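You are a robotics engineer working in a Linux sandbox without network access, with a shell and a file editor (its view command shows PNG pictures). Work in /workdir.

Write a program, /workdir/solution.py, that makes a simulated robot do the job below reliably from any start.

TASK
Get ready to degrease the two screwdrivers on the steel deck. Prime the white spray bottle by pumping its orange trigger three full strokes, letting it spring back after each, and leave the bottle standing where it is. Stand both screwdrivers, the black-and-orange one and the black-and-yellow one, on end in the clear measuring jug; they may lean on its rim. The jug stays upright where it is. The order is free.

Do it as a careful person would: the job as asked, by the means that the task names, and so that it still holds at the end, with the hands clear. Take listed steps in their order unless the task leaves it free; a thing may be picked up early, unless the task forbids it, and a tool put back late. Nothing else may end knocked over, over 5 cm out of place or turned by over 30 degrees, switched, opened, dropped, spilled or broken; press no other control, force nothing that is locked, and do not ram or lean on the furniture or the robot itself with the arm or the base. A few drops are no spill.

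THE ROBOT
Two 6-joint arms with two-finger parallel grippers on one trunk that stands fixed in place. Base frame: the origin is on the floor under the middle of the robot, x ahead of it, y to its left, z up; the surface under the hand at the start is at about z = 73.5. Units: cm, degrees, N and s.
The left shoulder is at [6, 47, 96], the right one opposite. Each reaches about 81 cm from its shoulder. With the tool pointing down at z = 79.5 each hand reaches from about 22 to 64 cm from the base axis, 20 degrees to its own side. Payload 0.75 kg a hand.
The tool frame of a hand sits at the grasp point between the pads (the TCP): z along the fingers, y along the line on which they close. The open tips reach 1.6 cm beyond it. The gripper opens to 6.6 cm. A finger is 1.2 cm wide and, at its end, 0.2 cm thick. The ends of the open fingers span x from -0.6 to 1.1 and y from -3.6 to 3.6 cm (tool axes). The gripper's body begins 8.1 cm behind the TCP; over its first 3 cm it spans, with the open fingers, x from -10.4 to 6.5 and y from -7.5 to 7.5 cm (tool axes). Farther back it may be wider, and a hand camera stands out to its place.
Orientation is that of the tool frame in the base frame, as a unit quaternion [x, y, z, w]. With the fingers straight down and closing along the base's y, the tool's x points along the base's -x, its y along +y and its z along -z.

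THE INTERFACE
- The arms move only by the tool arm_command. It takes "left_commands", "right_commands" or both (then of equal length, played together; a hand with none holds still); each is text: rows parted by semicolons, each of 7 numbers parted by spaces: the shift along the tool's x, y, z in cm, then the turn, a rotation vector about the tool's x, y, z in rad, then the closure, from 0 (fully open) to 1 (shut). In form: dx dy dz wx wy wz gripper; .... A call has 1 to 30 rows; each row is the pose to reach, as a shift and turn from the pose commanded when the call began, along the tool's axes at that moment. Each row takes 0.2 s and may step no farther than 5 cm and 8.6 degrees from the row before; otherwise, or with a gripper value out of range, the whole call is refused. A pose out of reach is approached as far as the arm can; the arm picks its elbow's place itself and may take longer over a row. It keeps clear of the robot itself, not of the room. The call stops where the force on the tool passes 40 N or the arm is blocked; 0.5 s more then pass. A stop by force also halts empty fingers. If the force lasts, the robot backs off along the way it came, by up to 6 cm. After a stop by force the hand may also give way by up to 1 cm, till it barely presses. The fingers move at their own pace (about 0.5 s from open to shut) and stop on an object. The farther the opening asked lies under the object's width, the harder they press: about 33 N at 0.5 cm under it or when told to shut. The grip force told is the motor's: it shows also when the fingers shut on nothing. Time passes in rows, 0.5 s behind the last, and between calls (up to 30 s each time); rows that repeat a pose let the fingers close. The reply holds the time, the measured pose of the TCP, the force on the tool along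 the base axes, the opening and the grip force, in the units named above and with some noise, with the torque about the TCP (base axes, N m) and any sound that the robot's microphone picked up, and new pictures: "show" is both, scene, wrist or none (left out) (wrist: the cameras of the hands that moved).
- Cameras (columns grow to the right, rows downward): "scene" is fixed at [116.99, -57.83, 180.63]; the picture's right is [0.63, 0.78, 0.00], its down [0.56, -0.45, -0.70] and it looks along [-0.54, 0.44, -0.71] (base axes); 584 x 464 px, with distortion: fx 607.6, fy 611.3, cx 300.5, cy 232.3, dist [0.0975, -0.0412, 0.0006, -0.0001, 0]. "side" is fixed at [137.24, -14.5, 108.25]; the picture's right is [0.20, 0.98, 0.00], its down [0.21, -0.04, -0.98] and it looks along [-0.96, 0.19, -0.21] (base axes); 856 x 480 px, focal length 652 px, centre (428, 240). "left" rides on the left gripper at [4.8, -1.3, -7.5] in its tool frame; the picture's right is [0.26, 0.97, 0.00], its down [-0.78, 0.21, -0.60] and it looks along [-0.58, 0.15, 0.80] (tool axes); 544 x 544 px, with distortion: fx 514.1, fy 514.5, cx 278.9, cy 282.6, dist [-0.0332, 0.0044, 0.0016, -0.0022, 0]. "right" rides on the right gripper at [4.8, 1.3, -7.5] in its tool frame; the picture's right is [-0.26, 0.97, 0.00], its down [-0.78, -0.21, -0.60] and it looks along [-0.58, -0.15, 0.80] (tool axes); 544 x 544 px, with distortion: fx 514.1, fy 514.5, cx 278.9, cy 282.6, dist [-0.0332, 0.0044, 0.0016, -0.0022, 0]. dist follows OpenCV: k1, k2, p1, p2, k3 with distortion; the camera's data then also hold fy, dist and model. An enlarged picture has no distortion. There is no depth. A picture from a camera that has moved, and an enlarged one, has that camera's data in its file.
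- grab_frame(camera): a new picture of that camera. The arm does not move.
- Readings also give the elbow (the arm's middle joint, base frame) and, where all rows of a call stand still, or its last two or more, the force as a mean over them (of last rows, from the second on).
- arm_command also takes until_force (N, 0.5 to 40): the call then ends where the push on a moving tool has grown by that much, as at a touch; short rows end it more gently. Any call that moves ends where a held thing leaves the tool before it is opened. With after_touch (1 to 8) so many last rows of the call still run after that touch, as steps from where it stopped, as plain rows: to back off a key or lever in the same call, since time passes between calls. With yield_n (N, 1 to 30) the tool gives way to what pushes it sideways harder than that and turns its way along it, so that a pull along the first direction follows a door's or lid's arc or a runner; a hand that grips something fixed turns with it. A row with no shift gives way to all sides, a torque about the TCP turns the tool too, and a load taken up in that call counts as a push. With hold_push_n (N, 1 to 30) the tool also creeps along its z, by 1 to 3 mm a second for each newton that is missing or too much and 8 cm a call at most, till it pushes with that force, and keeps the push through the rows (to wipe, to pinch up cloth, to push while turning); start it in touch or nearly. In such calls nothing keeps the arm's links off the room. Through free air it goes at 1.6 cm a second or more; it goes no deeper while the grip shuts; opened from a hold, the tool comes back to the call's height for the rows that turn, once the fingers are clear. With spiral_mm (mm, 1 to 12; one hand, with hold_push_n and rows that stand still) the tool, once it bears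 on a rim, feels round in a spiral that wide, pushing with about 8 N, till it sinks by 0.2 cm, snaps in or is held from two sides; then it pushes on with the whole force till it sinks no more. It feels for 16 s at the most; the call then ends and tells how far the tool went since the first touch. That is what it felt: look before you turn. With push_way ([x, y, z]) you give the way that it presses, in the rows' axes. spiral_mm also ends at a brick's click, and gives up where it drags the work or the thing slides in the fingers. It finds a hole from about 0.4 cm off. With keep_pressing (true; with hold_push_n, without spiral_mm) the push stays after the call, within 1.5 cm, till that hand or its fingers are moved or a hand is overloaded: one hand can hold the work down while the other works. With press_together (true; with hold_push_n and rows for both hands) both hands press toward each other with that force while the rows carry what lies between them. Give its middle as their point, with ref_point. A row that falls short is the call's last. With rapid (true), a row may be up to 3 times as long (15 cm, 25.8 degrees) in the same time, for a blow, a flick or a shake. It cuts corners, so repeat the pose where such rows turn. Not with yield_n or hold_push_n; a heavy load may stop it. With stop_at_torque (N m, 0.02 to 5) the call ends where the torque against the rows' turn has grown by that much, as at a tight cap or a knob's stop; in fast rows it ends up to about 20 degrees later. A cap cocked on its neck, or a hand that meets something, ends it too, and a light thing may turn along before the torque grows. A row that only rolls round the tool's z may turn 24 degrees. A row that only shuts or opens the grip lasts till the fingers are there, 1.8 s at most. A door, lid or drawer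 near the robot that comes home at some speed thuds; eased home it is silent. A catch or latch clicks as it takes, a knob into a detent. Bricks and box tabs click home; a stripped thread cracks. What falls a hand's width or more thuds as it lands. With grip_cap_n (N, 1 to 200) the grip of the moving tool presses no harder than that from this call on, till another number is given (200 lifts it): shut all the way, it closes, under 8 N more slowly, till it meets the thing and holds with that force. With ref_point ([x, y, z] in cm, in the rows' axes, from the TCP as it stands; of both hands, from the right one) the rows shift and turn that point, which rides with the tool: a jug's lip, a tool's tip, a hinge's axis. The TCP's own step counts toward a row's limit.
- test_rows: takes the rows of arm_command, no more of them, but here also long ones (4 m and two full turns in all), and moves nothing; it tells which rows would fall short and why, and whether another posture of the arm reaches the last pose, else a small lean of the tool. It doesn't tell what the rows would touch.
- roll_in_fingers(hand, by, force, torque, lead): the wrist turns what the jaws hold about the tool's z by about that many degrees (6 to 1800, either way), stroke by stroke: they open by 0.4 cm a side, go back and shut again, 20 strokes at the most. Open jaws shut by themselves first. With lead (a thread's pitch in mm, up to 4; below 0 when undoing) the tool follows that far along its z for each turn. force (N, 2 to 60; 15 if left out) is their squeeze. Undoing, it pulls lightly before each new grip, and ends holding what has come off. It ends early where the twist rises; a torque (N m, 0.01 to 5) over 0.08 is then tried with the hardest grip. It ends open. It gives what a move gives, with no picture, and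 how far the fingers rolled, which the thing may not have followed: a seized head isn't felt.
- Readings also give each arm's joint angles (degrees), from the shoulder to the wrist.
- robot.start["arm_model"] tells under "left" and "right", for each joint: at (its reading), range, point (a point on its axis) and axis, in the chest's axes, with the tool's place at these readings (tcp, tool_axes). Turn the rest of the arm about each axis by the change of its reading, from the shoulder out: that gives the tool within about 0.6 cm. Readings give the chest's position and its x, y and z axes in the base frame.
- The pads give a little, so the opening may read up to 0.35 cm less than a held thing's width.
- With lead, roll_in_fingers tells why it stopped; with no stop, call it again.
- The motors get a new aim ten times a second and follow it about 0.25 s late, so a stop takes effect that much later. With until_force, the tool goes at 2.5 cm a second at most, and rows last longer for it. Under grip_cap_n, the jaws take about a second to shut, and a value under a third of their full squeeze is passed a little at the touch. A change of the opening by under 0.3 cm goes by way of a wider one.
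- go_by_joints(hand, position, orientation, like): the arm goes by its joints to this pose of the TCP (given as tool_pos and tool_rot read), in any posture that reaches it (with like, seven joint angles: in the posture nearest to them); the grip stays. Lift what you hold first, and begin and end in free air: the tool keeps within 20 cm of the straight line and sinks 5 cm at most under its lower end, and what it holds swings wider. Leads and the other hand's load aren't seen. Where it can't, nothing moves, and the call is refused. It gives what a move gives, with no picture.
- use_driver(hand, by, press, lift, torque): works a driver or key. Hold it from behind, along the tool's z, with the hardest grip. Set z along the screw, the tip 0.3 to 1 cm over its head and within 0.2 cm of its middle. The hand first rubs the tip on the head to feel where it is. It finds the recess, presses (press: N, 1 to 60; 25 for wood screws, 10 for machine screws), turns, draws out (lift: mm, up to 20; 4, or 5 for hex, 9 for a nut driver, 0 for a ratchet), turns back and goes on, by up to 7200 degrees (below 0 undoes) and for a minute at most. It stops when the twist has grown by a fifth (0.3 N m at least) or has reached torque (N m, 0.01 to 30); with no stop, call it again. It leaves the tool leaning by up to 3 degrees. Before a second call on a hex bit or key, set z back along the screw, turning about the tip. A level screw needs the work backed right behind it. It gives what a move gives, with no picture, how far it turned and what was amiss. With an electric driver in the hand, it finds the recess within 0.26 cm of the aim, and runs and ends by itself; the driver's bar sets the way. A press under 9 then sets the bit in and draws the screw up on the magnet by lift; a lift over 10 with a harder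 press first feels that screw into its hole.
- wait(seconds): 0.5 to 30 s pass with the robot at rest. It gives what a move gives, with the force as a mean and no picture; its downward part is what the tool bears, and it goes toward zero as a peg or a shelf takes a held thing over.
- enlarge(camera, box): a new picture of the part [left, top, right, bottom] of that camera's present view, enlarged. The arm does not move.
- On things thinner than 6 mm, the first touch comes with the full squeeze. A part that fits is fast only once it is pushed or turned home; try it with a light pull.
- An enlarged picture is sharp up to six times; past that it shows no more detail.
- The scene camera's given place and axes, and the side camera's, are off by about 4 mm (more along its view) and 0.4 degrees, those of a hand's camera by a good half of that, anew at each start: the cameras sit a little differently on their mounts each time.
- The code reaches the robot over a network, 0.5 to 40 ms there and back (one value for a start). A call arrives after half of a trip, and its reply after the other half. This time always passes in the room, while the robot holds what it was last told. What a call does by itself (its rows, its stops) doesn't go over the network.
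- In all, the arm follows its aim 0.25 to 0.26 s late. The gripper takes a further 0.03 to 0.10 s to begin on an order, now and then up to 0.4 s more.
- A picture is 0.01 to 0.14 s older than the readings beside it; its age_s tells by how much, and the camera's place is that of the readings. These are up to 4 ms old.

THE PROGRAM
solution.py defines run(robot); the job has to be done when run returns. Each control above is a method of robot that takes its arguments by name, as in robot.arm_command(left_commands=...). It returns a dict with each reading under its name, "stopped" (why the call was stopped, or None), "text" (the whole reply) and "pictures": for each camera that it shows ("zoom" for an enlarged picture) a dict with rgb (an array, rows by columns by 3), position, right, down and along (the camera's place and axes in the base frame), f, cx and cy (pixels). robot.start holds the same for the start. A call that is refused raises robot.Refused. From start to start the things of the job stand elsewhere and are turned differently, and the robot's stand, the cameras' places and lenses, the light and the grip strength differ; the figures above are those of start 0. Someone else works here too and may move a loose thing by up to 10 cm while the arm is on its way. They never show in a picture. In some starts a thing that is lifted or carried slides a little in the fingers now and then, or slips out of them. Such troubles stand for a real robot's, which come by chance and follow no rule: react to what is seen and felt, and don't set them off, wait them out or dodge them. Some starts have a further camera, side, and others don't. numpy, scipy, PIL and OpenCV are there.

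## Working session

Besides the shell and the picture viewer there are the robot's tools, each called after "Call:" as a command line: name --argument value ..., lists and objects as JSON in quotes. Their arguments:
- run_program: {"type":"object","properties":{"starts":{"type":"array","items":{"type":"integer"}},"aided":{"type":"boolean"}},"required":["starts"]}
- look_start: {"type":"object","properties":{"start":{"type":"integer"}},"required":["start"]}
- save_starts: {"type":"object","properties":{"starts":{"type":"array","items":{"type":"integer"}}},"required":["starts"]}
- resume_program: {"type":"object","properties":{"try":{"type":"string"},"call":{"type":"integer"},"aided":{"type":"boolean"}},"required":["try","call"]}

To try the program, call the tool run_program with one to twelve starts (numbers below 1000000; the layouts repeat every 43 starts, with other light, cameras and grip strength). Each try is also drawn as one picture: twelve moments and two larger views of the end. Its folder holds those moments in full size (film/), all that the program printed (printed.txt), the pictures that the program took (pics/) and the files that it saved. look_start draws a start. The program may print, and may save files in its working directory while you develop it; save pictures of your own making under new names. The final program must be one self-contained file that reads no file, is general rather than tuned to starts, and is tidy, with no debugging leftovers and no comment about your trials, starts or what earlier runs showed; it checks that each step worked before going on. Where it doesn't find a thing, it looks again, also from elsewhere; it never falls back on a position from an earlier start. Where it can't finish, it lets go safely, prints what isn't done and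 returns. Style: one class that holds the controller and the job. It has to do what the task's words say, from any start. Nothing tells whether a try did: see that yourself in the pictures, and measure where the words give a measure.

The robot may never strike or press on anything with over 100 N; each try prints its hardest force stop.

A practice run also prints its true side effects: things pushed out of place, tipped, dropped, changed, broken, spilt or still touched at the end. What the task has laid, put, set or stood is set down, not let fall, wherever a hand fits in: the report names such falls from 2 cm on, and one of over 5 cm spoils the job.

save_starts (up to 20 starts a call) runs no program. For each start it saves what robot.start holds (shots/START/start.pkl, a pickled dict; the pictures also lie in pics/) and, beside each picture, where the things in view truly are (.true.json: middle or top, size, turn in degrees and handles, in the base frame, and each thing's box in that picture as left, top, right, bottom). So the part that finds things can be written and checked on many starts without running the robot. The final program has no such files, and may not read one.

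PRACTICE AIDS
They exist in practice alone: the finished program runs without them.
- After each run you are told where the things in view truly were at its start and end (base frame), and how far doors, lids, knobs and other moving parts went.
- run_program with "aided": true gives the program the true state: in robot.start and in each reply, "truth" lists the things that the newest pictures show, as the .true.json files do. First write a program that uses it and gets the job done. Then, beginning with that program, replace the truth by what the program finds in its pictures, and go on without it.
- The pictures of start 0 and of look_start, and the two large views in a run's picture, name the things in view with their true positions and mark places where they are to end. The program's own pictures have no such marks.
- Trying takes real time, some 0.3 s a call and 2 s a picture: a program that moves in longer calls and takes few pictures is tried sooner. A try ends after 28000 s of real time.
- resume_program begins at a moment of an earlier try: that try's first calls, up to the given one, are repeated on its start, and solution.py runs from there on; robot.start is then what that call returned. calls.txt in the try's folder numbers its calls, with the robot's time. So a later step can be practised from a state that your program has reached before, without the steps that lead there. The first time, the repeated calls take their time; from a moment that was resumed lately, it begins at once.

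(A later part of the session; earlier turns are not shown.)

Call:
run_program --starts '[66,62,46,43,45,56,59,63,64,65,68,69]' --aided true

```text
start 66: the program ran to its end; ended at 178 s after 165 calls; force stops 0; side effects: none; picture: runs/019_start66/film.png
truly, at the start (base frame, cm): spray bottle trigger middle [51.5, 17.1, 96.0], turned to -0.0 degrees (shut 0.0, open 20.0); cross screwdriver middle [43.8, -36.7, 75.0], turned 0.0 degrees; jug top [59.1, -10.6, 73.9], turned 179.0 degrees; flat screwdriver middle [37.8, -25.3, 75.0], turned 25.0 degrees; tape measure middle [41.5, -48.2, 76.8], turned 90.0 degrees; spray bottle middle [51.5, 20.7, 87.0], turned 90.0 degrees; measuring jug middle [57.6, -10.6, 80.7], turned 179.0 degrees
truly, at the end (base frame, cm): spray bottle trigger middle [51.4, 16.0, 96.0], turned to -0.0 degrees (shut 0.0, open 20.0); cross screwdriver middle [59.9, -10.6, 82.7], turned -177.0 degrees; jug top [59.1, -10.5, 73.9], turned 179.0 degrees; flat screwdriver middle [56.3, -11.0, 84.3], turned -31.0 degrees; tape measure middle [41.5, -48.2, 76.8], turned 90.0 degrees; spray bottle middle [51.7, 19.6, 87.0], turned 87.0 degrees
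truly, parts that move: spray bottle trigger turns from 0 (shut) to 20 (open) degrees: -0 at the start, -0 to 20 on the way, -0 at the end
#64 pick orange right m 33.9 way -1 tilt 0 roll 0 g -1.8 o 6.6
#116 pick yellow right m 32.3 way -1 tilt 0 roll 0 g -1.8 o 6.6
Done.

start 62: the program ran to its end; ended at 197 s after 171 calls; force stops 0; side effects: none; picture: runs/019_start62/film.png
truly, at the start (base frame, cm): spray bottle trigger middle [51.5, 7.1, 96.0], turned to -0.0 degrees (shut 0.0, open 20.0); cross screwdriver middle [56.5, -25.3, 75.0], turned -161.0 degrees; flat screwdriver middle [32.3, -13.3, 75.0], turned -96.0 degrees; camera light switch middle [37.6, 71.6, 102.0], turned to 25.0 degrees (shut -25.0, open 25.0); tape measure middle [41.5, -37.5, 76.8], turned 90.0 degrees; measuring jug middle [49.1, -7.2, 80.7], turned -100.0 degrees; spray bottle middle [51.5, 10.7, 87.0], turned 90.0 degrees
truly, at the end (base frame, cm): spray bottle trigger middle [51.3, 6.5, 96.0], turned to -0.0 degrees (shut 0.0, open 20.0); cross screwdriver middle [46.9, -5.9, 83.5], turned -28.0 degrees; flat screwdriver middle [49.3, -8.9, 83.9], turned 71.0 degrees; tape measure middle [41.5, -37.5, 76.8], turned 90.0 degrees
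truly, parts that move: spray bottle trigger turns from 0 (shut) to 20 (open) degrees: -0 at the start, -0 to 20 on the way, -0 at the end; camera light switch turns from -25 (shut) to 25 (open) degrees: 25 at the start, 25 to 25 on the way, 25 at the end
#63 pick orange right m 29.3 way 1 tilt -15 roll 0 g -1.6 o 6.6
#117 pick yellow right m 31.7 way -1 tilt 0 roll 0 g -1.8 o 6.6
Done.

start 46: the program ran to its end; ended at 189 s after 161 calls; force stops 0; side effects: none; picture: runs/019_start46/film.png
truly, at the start (base frame, cm): spray bottle trigger middle [56.5, 12.1, 96.0], turned to -0.0 degrees (shut 0.0, open 20.0); cross screwdriver middle [63.0, -29.9, 75.0], turned -124.0 degrees; flat screwdriver middle [42.3, 5.2, 75.0], turned 92.0 degrees; measuring jug middle [58.5, -8.2, 80.7], turned -79.0 degrees; tape measure middle [51.3, -37.0, 76.8], turned 90.0 degrees
truly, at the end (base frame, cm): spray bottle trigger middle [57.0, 11.7, 96.0], turned to -0.0 degrees (shut 0.0, open 20.0); cross screwdriver middle [58.5, -5.6, 82.5], turned -72.0 degrees; flat screwdriver middle [58.4, -9.9, 83.9], turned 60.0 degrees; tape measure middle [51.3, -37.0, 76.8], turned 90.0 degrees
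truly, parts that move: spray bottle trigger turns from 0 (shut) to 20 (open) degrees: -0 at the start, -0 to 20 on the way, -0 at the end; camera light switch turns from -25 (shut) to 25 (open) degrees: 25 at the start, 25 to 25 on the way, 25 at the end
#57 pick orange right m 29.4 way -1 tilt -15 roll 9 g -1.6 o 6.6
#110 pick yellow right m 32.1 way -1 tilt 15 roll -9 g -2.1 o 6.6
Done.

start 43: the program ran to its end; ended at 191 s after 167 calls; force stops 0; side effects: none; picture: runs/019_start43/film.png
truly, at the start (base frame, cm): spray bottle trigger middle [51.5, 12.1, 96.0], turned to -0.0 degrees (shut 0.0, open 20.0); cross screwdriver middle [51.0, -35.5, 75.0], turned -170.0 degrees; flat screwdriver middle [40.9, -13.1, 75.0], turned 97.0 degrees; measuring jug middle [55.4, -5.5, 80.7], turned -16.0 degrees; tape measure middle [41.5, -49.3, 76.8], turned 90.0 degrees; spray bottle middle [51.5, 15.8, 87.0], turned 90.0 degrees
truly, at the end (base frame, cm): spray bottle trigger middle [51.4, 11.7, 96.0], turned to -0.0 degrees (shut 0.0, open 20.0); cross screwdriver middle [52.4, -3.1, 83.6], turned -87.0 degrees; flat screwdriver middle [53.9, -7.9, 84.2], turned 83.0 degrees; tape measure middle [41.5, -49.3, 76.8], turned 90.0 degrees
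truly, parts that move: spray bottle trigger turns from 0 (shut) to 20 (open) degrees: -0 at the start, -0 to 20 on the way, -0 at the end
#59 pick orange right m 32.0 way 1 tilt 0 roll 0 g -1.8 o 6.6
#114 pick yellow right m 35.1 way -1 tilt 15 roll 0 g -2.0 o 6.6
Done.

start 45: the program ran to its end; ended at 198 s after 169 calls; force stops 0; side effects: none; picture: runs/019_start45/film.png
truly, at the start (base frame, cm): spray bottle trigger middle [51.5, 12.1, 96.0], turned to -0.0 degrees (shut 0.0, open 20.0); cross screwdriver middle [45.6, -28.7, 75.0], turned 155.0 degrees; flat screwdriver middle [38.3, -10.6, 75.0], turned -91.0 degrees; camera light switch middle [37.6, 76.6, 102.0], turned to 25.0 degrees (shut -25.0, open 25.0); measuring jug middle [52.6, -9.1, 80.7], turned -174.0 degrees; tape measure middle [41.5, -42.9, 76.8], turned 90.0 degrees; spray bottle middle [51.5, 15.8, 87.0], turned 90.0 degrees
truly, at the end (base frame, cm): spray bottle trigger middle [51.4, 11.6, 96.0], turned to -0.0 degrees (shut 0.0, open 20.0); cross screwdriver middle [52.4, -7.3, 83.7], turned -87.0 degrees; flat screwdriver middle [52.8, -11.8, 84.1], turned 34.0 degrees; camera light switch middle [37.6, 76.6, 102.0], turned to 25.0 degrees (shut -25.0, open 25.0); tape measure middle [41.5, -42.9, 76.8], turned 90.0 degrees
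truly, parts that move: spray bottle trigger turns from 0 (shut) to 20 (open) degrees: -0 at the start, -0 to 20 on the way, -0 at the end; camera light switch turns from -25 (shut) to 25 (open) degrees: 25 at the start, 25 to 25 on the way, 25 at the end
#62 pick orange right m 34.2 way -1 tilt 15 roll 0 g -2.0 o 6.6
#118 pick yellow right m 34.3 way -1 tilt 0 roll 0 g -1.8 o 6.6
Done.

start 56: the program ran to its end; ended at 193 s after 176 calls; force stops 0; side effects: none; picture: runs/019_start56/film.png
truly, at the start (base frame, cm): spray bottle trigger middle [51.5, 12.1, 96.0], turned to -0.0 degrees (shut 0.0, open 20.0); cross screwdriver middle [55.3, -24.6, 75.0], turned 50.0 degrees; flat screwdriver middle [35.3, -10.4, 75.0], turned -73.0 degrees; tape measure middle [36.3, -37.0, 76.8], turned 90.0 degrees; measuring jug middle [54.1, -3.9, 80.7], turned -20.0 degrees; block battery middle [79.7, -38.3, 74.4], turned 90.0 degrees; block battery middle [79.8, -41.1, 74.4], turned 90.0 degrees; block battery middle [82.0, -31.4, 74.4], turned 84.0 degrees; block battery middle [79.8, -43.9, 74.4], turned 90.0 degrees
truly, at the end (base frame, cm): spray bottle trigger middle [51.9, 10.7, 96.0], turned to -0.0 degrees (shut 0.0, open 20.0); cross screwdriver middle [53.7, -4.3, 83.0], turned -153.0 degrees; jug top [52.7, -3.4, 73.9], turned -20.0 degrees; flat screwdriver middle [52.2, -0.5, 84.3], turned -123.0 degrees; tape measure middle [36.3, -37.0, 76.8], turned 90.0 degrees
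truly, parts that move: spray bottle trigger turns from 0 (shut) to 20 (open) degrees: -0 at the start, -0 to 20 on the way, -0 at the end
#67 pick orange right m 35.1 way -1 tilt 15 roll 0 g -2.0 o 6.6
#122 pick yellow left m 34.0 way -1 tilt 15 roll 0 g -2.0 o 6.6
Done.

start 59: the program ran to its end; ended at 190 s after 170 calls; force stops 0; side effects: none; picture: runs/019_start59/film.png
truly, at the start (base frame, cm): spray bottle trigger middle [51.5, 7.1, 96.0], turned to -0.0 degrees (shut 0.0, open 20.0); cross screwdriver middle [54.2, -46.5, 75.0], turned -43.0 degrees; flat screwdriver middle [31.6, -24.3, 75.0], turned -86.0 degrees; tape measure middle [41.5, -51.7, 76.8], turned 90.0 degrees; measuring jug middle [55.8, -17.3, 80.7], turned 119.0 degrees
truly, at the end (base frame, cm): spray bottle trigger middle [51.2, 6.0, 96.0], turned to -0.0 degrees (shut 0.0, open 20.0); cross screwdriver middle [57.0, -18.5, 82.9], turned -121.0 degrees; flat screwdriver middle [55.1, -21.3, 83.8], turned 100.0 degrees; tape measure middle [41.5, -51.7, 76.8], turned 90.0 degrees
truly, parts that move: spray bottle trigger turns from 0 (shut) to 20 (open) degrees: -0 at the start, -0 to 20 on the way, -0 at the end; camera light switch turns from -25 (shut) to 25 (open) degrees: 25 at the start, 25 to 25 on the way, 25 at the end
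#65 pick orange right m 35.1 way -1 tilt 15 roll 0 g -2.0 o 6.6
#116 pick yellow right m 34.2 way -1 tilt 15 roll 0 g -2.0 o 6.6
Done.

start 63: the program ran to its end; ended at 217 s after 192 calls; force stops 0; side effects: none; picture: runs/019_start63/film.png
truly, at the start (base frame, cm): spray bottle trigger middle [56.5, 12.1, 96.0], turned to -0.0 degrees (shut 0.0, open 20.0); cross screwdriver middle [60.0, -40.7, 75.0], turned 39.0 degrees; flat screwdriver middle [42.9, -10.3, 75.0], turned 39.0 degrees; measuring jug middle [63.3, -14.3, 80.7], turned 102.0 degrees; tape measure middle [46.5, -46.8, 76.8], turned 90.0 degrees
truly, at the end (base frame, cm): spray bottle trigger middle [56.2, 11.2, 96.0], turned to -0.0 degrees (shut 0.0, open 20.0); cross screwdriver middle [63.0, -15.8, 83.0], turned -61.0 degrees; flat screwdriver middle [64.0, -19.3, 83.8], turned 71.0 degrees; tape measure middle [46.5, -46.8, 76.8], turned 90.0 degrees
truly, parts that move: spray bottle trigger turns from 0 (shut) to 20 (open) degrees: -0 at the start, -0 to 20 on the way, -0 at the end
#66 pick orange right m 33.2 way -1 tilt 0 roll 0 g -1.8 o 6.6
#121 pick yellow right m 34.7 way -1 tilt 15 roll 0 g -2.0 o 6.6
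Trouble: the yellow screwdriver was lost from sight.
  (at #130 in stand)
#137 pick yellow right m 34.3 way -1 tilt 15 roll 0 g -2.0 o 6.6
Done.

start 64: the program ran to its end; ended at 249 s after 206 calls; force stops 0; side effects: none; picture: runs/019_start64/film.png
truly, at the start (base frame, cm): spray bottle trigger middle [51.5, 12.1, 96.0], turned to -0.0 degrees (shut 0.0, open 20.0); cross screwdriver middle [50.2, -39.7, 75.0], turned -179.0 degrees; jug top [50.1, -23.5, 73.9], turned -81.0 degrees; flat screwdriver middle [36.5, -24.6, 75.0], turned 75.0 degrees; measuring jug middle [50.3, -24.9, 80.7], turned -81.0 degrees; tape measure middle [41.5, -52.7, 76.8], turned 90.0 degrees; spray bottle middle [51.5, 15.7, 87.0], turned 90.0 degrees; block battery middle [79.7, -38.3, 74.4], turned 90.0 degrees
truly, at the end (base frame, cm): spray bottle trigger middle [51.3, 11.2, 96.0], turned to -0.0 degrees (shut 0.0, open 20.0); cross screwdriver middle [48.8, -23.1, 82.5], turned -31.0 degrees; jug top [49.8, -23.3, 73.9], turned -78.0 degrees; flat screwdriver middle [50.8, -25.4, 83.5], turned 86.0 degrees; tape measure middle [41.5, -52.7, 76.8], turned 90.0 degrees; measuring jug middle [50.1, -24.7, 80.7], turned -78.0 degrees
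truly, parts that move: spray bottle trigger turns from 0 (shut) to 20 (open) degrees: -0 at the start, -0 to 20 on the way, -0 at the end
#12 searched ['bottle', 'jug', 'orange', 'yellow', 'tape m'] missing set()
#67 pick orange right m 31.9 way 1 tilt 15 roll 0 g -2.0 o 6.6
#125 pick yellow right m 32.0 way -1 tilt 15 roll 9 g -2.1 o 6.6
#137 STOP stopped in row 8 (right hand): the held thing left the tool; the commanded pose is now the measured one
Trouble: the right arm was stopped: stopped in row 8 (right hand): the held thing left the tool; the commanded pose is now the measured one.
  (at #137 in stand)
Trouble: the yellow screwdriver has left the fingers.
  (at #137 in check_grip)
#150 searched ['yellow', 'jug'] missing set()
#150 pick yellow right m 32.0 way -1 tilt 15 roll 9 g -2.1 o 6.6
Done.

start 65: the program ran to its end; ended at 260 s after 213 calls; force stops 0; side effects: none; picture: runs/019_start65/film.png
truly, at the start (base frame, cm): spray bottle trigger middle [51.5, 17.1, 96.0], turned to -0.0 degrees (shut 0.0, open 20.0); cross screwdriver middle [47.8, -44.0, 75.0], turned -95.0 degrees; flat screwdriver middle [37.0, -16.1, 75.0], turned -88.0 degrees; tape measure middle [41.5, -49.5, 76.8], turned 90.0 degrees; measuring jug middle [49.8, -13.9, 80.7], turned 105.0 degrees
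truly, at the end (base frame, cm): spray bottle trigger middle [51.2, 16.3, 96.0], turned to -0.0 degrees (shut 0.0, open 20.0); cross screwdriver middle [50.4, -14.3, 83.0], turned -171.0 degrees; jug top [50.2, -15.3, 73.9], turned 105.0 degrees; flat screwdriver middle [46.8, -13.9, 84.2], turned -57.0 degrees; tape measure middle [41.5, -49.5, 76.8], turned 90.0 degrees; spray bottle middle [51.4, 20.0, 87.0], turned 88.0 degrees
truly, parts that move: spray bottle trigger turns from 0 (shut) to 20 (open) degrees: -0 at the start, -0 to 20 on the way, -0 at the end
#14 searched ['bottle', 'jug', 'orange', 'yellow', 'tape m'] missing set()
#68 pick orange right m 35.1 way -1 tilt 15 roll 0 g -2.0 o 6.6
#125 pick yellow right m 31.3 way -1 tilt 0 roll 10 g -1.8 o 6.6
Trouble: the yellow screwdriver was lost from sight.
  (at #134 in stand)
#141 pick yellow right m 31.2 way -1 tilt 0 roll 10 g -1.8 o 6.6
Trouble: the yellow screwdriver is not where it was.
  (at #148 in stand)
#154 pick yellow left m 32.2 way -1 tilt 27 roll 0 g -2.2 o 6.6
Done.

start 68: the program ran to its end; ended at 207 s after 169 calls; force stops 0; side effects: none; picture: runs/019_start68/film.png
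truly, at the start (base frame, cm): spray bottle trigger middle [51.5, 17.1, 96.0], turned to -0.0 degrees (shut 0.0, open 20.0); cross screwdriver middle [42.4, -37.3, 75.0], turned -1.0 degrees; flat screwdriver middle [35.1, -7.4, 75.0], turned 108.0 degrees; camera light switch middle [37.6, 81.6, 102.0], turned to 25.0 degrees (shut -25.0, open 25.0); measuring jug middle [55.7, -18.5, 80.7], turned -33.0 degrees; tape measure middle [41.5, -44.4, 76.8], turned 90.0 degrees; block battery middle [79.7, -33.3, 74.4], turned 90.0 degrees; block battery middle [79.8, -36.1, 74.4], turned 90.0 degrees; block battery middle [79.8, -38.9, 74.4], turned 90.0 degrees; block battery middle [82.0, -26.4, 74.4], turned 84.0 degrees; block battery middle [82.3, -23.6, 74.4], turned 85.0 degrees; block battery middle [79.7, -41.7, 74.4], turned 90.0 degrees; block battery middle [82.5, -20.8, 74.4], turned 84.0 degrees; block battery middle [82.9, -18.0, 74.4], turned 84.0 degrees
truly, at the end (base frame, cm): spray bottle trigger middle [51.3, 16.1, 96.0], turned to -0.0 degrees (shut 0.0, open 20.0); cross screwdriver middle [53.8, -16.8, 83.0], turned -120.0 degrees; flat screwdriver middle [55.5, -20.8, 84.3], turned 163.0 degrees; tape measure middle [41.5, -44.4, 76.8], turned 90.0 degrees; spray bottle middle [51.5, 19.7, 87.0], turned 87.0 degrees
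truly, parts that move: spray bottle trigger turns from 0 (shut) to 20 (open) degrees: -0 at the start, -0 to 20 on the way, -0 at the end; camera light switch turns from -25 (shut) to 25 (open) degrees: 25 at the start, 25 to 25 on the way, 25 at the end
#64 pick orange right m 33.6 way -1 tilt 15 roll -9 g -2.1 o 6.6
#116 pick yellow right m 34.7 way -1 tilt 0 roll 0 g -1.8 o 6.6
Done.

start 69: the program ran to its end; ended at 208 s after 187 calls; force stops 0; side effects: none; picture: runs/019_start69/film.png
truly, at the start (base frame, cm): spray bottle trigger middle [51.5, 12.1, 96.0], turned to -0.0 degrees (shut 0.0, open 20.0); cross screwdriver middle [52.7, -19.6, 75.0], turned -19.0 degrees; flat screwdriver middle [35.7, 10.0, 75.0], turned 110.0 degrees; camera light switch middle [37.6, 76.6, 102.0], turned to 25.0 degrees (shut -25.0, open 25.0); tape measure middle [38.1, -37.0, 76.8], turned 90.0 degrees; measuring jug middle [59.1, -1.0, 80.7], turned 80.0 degrees; spray bottle middle [51.5, 15.8, 87.0], turned 90.0 degrees
truly, at the end (base frame, cm): spray bottle trigger middle [51.3, 11.2, 96.0], turned to -0.0 degrees (shut 0.0, open 20.0); cross screwdriver middle [56.5, -1.8, 83.6], turned -57.0 degrees; flat screwdriver middle [58.0, -5.9, 84.1], turned 41.0 degrees; tape measure middle [38.1, -37.0, 76.8], turned 90.0 degrees
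truly, parts that move: spray bottle trigger turns from 0 (shut) to 20 (open) degrees: -0 at the start, -0 to 20 on the way, -0 at the end; camera light switch turns from -25 (shut) to 25 (open) degrees: 25 at the start, 25 to 25 on the way, 25 at the end
#59 pick orange right m 34.6 way -1 tilt 27 roll 0 g -2.2 o 6.6
Trouble: the orange screwdriver was lost from sight.
  (at #69 in stand)
#77 pick orange right m 34.5 way -1 tilt 15 roll 0 g -2.0 o 6.6
#132 pick yellow right m 33.5 way -1 tilt 27 roll 0 g -2.2 o 6.6
Done.
```

```bash
cd /workdir; ls; ls bak; wc -l src/*.py; cp -r src bak/src_run019; cat build.sh
```

```text
bak
build.sh
dev
pics
runs
shots
solution.py
src
start0
v
src_run010
src_run012
src_run014
src_run016
src_run017
   79 src/a_head.py
  109 src/b_shapes.py
  401 src/c_vision.py
  271 src/d_arm.py
  699 src/e_job.py
 1559 total
#!/bin/bash
# usage: build.sh [extra dev files...]
cd /workdir
python - "$@" <<'P'
import sys,glob
parts=[open(f).read().strip('\n') for f in sorted(glob.glob('src/*.py'))+sys.argv[1:]]
open('solution.py','w').write('\n\n\n'.join(parts)+'\n')
P
python -c "import ast;ast.parse(open('/workdir/solution.py').read())" && wc -l solution.py
```

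```bash
cd /workdir; cat src/a_head.py src/b_shapes.py
```

```text
"""Prime the spray bottle and stand both screwdrivers in the measuring jug.

Lengths are in cm and angles in radians. A pose is a 4 x 4 matrix in the base frame.
"""
import itertools

import cv2
import numpy as np
from scipy.ndimage import map_coordinates
from scipy.spatial import ConvexHull, cKDTree
from scipy.spatial.transform import Rotation

DECK = 73.5
X, Y, Z = np.eye(3)
rad = np.radians


# ---------------------------------------------------------------- poses

def pose(position=(0, 0, 0), turn=(0, 0, 0)):
    """A pose from a position and a rotation vector."""
    result = np.eye(4)
    result[:3, :3] = cv2.Rodrigues(np.asarray(turn, float))[0]
    result[:3, 3] = position
    return result


def turned(axis, angles):
    """Turns about an axis, one pose for each angle."""
    angles = np.asarray(angles, float)
    result = np.tile(np.eye(4), angles.shape + (1, 1))
    result[..., :3, :3] = Rotation.from_rotvec(np.outer(angles, axis)).as_matrix().reshape(angles.shape + (3, 3))
    return result


def shifted(frame, shift):
    """The pose moved along the base axes."""
    result = frame.copy()
    result[..., :3, 3] += shift
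    return result


def place(frame, points):
    """Points given in a pose's own axes, in the base frame. With many poses, one set for each."""
    origin = frame[:3, 3] if frame.ndim == 2 else frame[..., None, :3, 3]
    return np.asarray(points, float) @ np.swapaxes(frame[..., :3, :3], -1, -2) + origin


def inverse(frame):
    result = np.eye(4)
    result[:3, :3] = frame[:3, :3].T
    result[:3, 3] = -frame[:3, :3].T @ frame[:3, 3]
    return result


def turn_of(frame):
    return Rotation.from_matrix(frame[:3, :3]).as_rotvec()


def between(first, second, shares):
    """Poses on the straight way from one pose to another."""
    step = inverse(first) @ second
    return np.array([first @ pose(share * step[:3, 3], share * turn_of(step)) for share in shares])


def heading(vector):
    return np.arctan2(vector[1], vector[0])


def wrap(angle):
    return (angle + np.pi) % (2 * np.pi) - np.pi


def gap(first, second):
    """The distance and the angle between two poses."""
    step = inverse(first) @ second
    return np.linalg.norm(step[:3, 3]), np.linalg.norm(turn_of(step))


# ---------------------------------------------------------------- shapes
# A shape is a list of convex parts, each a colour and its corner points. A colour of None only hides.

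def lathe(profile, along=Z, squash=1.0, sides=32):
    """Rings of (station, radius) about an axis."""
    angle = np.arange(sides) * 2 * np.pi / sides
    ring = np.outer(np.cos(angle), np.roll(along, 1)) + squash * np.outer(np.sin(angle), np.roll(along, 2))
    return np.vstack([station * along + radius * ring for station, radius in profile])


def slab(outline, half):
    """An outline in x and z, drawn out to both sides in y."""
    return np.array([(x, y, z) for x, z in outline for y in (-half, half)], float)


def driver_shape(colour, reach, girth=(1, 1, 0.96)):
    """The origin is the middle of the handle and x points to the tip, which lies at reach."""
    return [(colour, lathe([(-4.6, 0.55), (-4.3, 1.22), (-3.8, 1.57), (-2.95, 1.64)], X) * girth),
            ('dark', lathe([(-2.95, 1.64), (-1.5, 1.68), (0.4, 1.62), (1.9, 1.52), (3.4, 1.23)], X) * girth),
            (colour, lathe([(3.4, 1.23), (4.9, 1.29), (5.4, 1.25), (5.8, 0.75)], X) * girth),
            ('steel', lathe([(5.8, 0.29), (reach - 1.6, 0.29)], X, sides=12)),
            ('dark', lathe([(reach - 1.6, 0.29), (reach - 0.4, 0.29), (reach, 0.1)], X, sides=12))]


def bottle_shape(pull=0.0):
    """The origin is the middle of the foot and x points from the nozzle to the back of the head."""
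    swing = pose((-3.2, 0, 24.8), -pull * Y) @ pose((3.2, 0, -24.8))
    return [('label', lathe([(0, 5.1), (0.8, 5.5), (9.7, 5.5)], squash=0.53)),
            ('white', np.vstack([lathe([(9.7, 5.5), (11.5, 5.2)], squash=0.53), lathe([(18.2, 1.45)])])),
            ('white', lathe([(18.2, 1.4), (21.0, 1.35)])),
            ('orange', lathe([(21.0, 1.63), (22.8, 1.63)])),
            ('orange', lathe([(22.8, 1.08), (23.8, 1.08)])),
            ('orange', place(swing, slab([(-4.67, 22.27), (-4.0, 22.27), (-3.9, 20.27), (-4.37, 20.27)], 0.63))),
            ('orange', place(swing, slab([(-4.67, 22.27), (-4.0, 22.27), (-3.2, 24.5), (-4.02, 24.7)], 0.63))),
            ('orange', slab([(-5.75, 25.3), (-4.5, 25.3), (-4.5, 26.8), (-5.75, 26.8)], 0.73)),
            ('white', slab([(-4.4, 24.9), (-1.1, 24.0), (1.7, 23.9), (3.5, 25.0), (3.1, 26.2), (2.3, 26.9),
                            (-4.2, 27.0)], 1.2)),
            ('white', slab([(1.7, 23.9), (3.3, 22.7), (3.9, 23.5), (3.5, 25.0)], 1.2))]


def finger_shape(opening):
    """The fingers in the tool frame: their tapered ends, then their roots."""
    tip = [(x, y, 1.59) for x in (0.83, -0.16) for y in (0, 0.15)]
    middle = [(x, y, -2.64) for x in (1.63, -1.64) for y in (0.39, 2.16)]
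    root = [(x, y, z) for x in (2.7, -2.7) for y in (0.55, 2.7) for z in (-4.8, -6.0)]
    return [(colour, (np.array(points) + opening / 2 * Y) * (1, side, 1))
            for colour, points in (('dark', tip + middle), (None, middle + root)) for side in (1, -1)]


REACH = {'orange screwdriver': 15.8, 'yellow screwdriver': 16.8}
DRIVERS = tuple(REACH)
JUG_HEIGHT, JUG_RIM, JUG_FOOT, JUG_FLOOR = 14.5, 5.95, 4.8, 0.4
JUG_YAWS = rad(np.arange(0, 360, 5))
STROKE = rad(20)
SHAPES = {
    'bottle': bottle_shape(),
    # The origin is the middle of the foot and x points to the handle.
    'jug': [('pale blue', lathe([(0, JUG_FOOT), (JUG_HEIGHT, JUG_RIM)], sides=48)),
            ('pale blue', slab([(-7.2, 14.5), (-5.0, 14.5), (-5.0, 11.0)], 0.5)),
            ('pale blue', slab([(5.8, 13.6), (9.0, 13.6), (9.9, 12.6), (5.8, 12.6)], 0.95)),
            ('pale blue', slab([(9.0, 12.6), (10.0, 12.6), (10.0, 3.4), (9.0, 3.4)], 0.95))],
    'orange screwdriver': driver_shape('orange', REACH['orange screwdriver']),
    'yellow screwdriver': driver_shape('yellow', REACH['yellow screwdriver']),
    'tape measure': [('dark', slab([(-3.5, 0), (3.5, 0), (3.5, 3.4), (2.4, 5.8), (0, 6.7), (-2.4, 5.8),
                                    (-3.5, 3.4)], 1.6))]}
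# The handles are a little flat, so one that has rolled onto its narrow side looks slimmer.
ROLLED = {name: driver_shape(name.split()[0], REACH[name], (1, 0.92, 1.02)) for name in DRIVERS}


def resting(name, x, y, yaw):
    """The pose of a thing that rests on the deck. A screwdriver lies with its tip a little down."""
    frame = pose((x, y, DECK), (0, 0, yaw))
    return frame @ pose((0, 0, 1.52), (0, rad(2.5), 0)) if name in DRIVERS else frame


def moved(name, first, second, far):
    """Whether two poses of a resting thing differ by more than far, or by a turn that matters as much."""
    distance, angle = gap(first, second)
    return distance > far or (name in DRIVERS + ('bottle',) and angle > rad(6) * far)


def standing(name, jug, tip, side, short=0.0):
    """The pose of a screwdriver with its tip at an offset from the jug's middle, leaning toward the rim at the
    heading side, short of it by so much. It is the upright pose turned the shortest way."""
    top = (JUG_RIM - 1.85 - short) * np.array([np.cos(side), np.sin(side), 0]) + JUG_HEIGHT * Z
    foot = np.append(tip, JUG_FLOOR)
    swing = np.cross(Z, (top - foot) / np.linalg.norm(top - foot))
    swing *= np.arcsin(np.linalg.norm(swing)) / max(np.linalg.norm(swing), 1e-9)
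    return pose(jug[:3, 3] + foot, swing) @ pose(REACH[name] * Z, np.pi / 2 * Y)


def skin(shape):
    """Points about a centimetre apart all over a shape."""
    cloud = []
    for _, points in shape:
        for corners in points[ConvexHull(points).simplices]:
            count = int(np.linalg.norm(corners - np.roll(corners, 1, 0), axis=1).max() / 0.7) + 1
            cloud.append(np.array([(i, j, count - i - j) for i in range(count + 1)
                                   for j in range(count + 1 - i)]) @ corners / count)
    cloud = np.vstack(cloud)
    return cloud[np.unique(np.rint(cloud / 0.7), axis=0, return_index=True)[1]]


SKINS = {name: skin(shape) for name, shape in SHAPES.items() if name != 'jug'}
SKINS['jug'] = lathe([(z, np.interp(z, (0, JUG_HEIGHT), (JUG_FOOT, JUG_RIM)))
                      for z in np.linspace(0, JUG_HEIGHT, 16)], sides=40)
JUG_TRIM = skin(SHAPES['jug'][1:])
```

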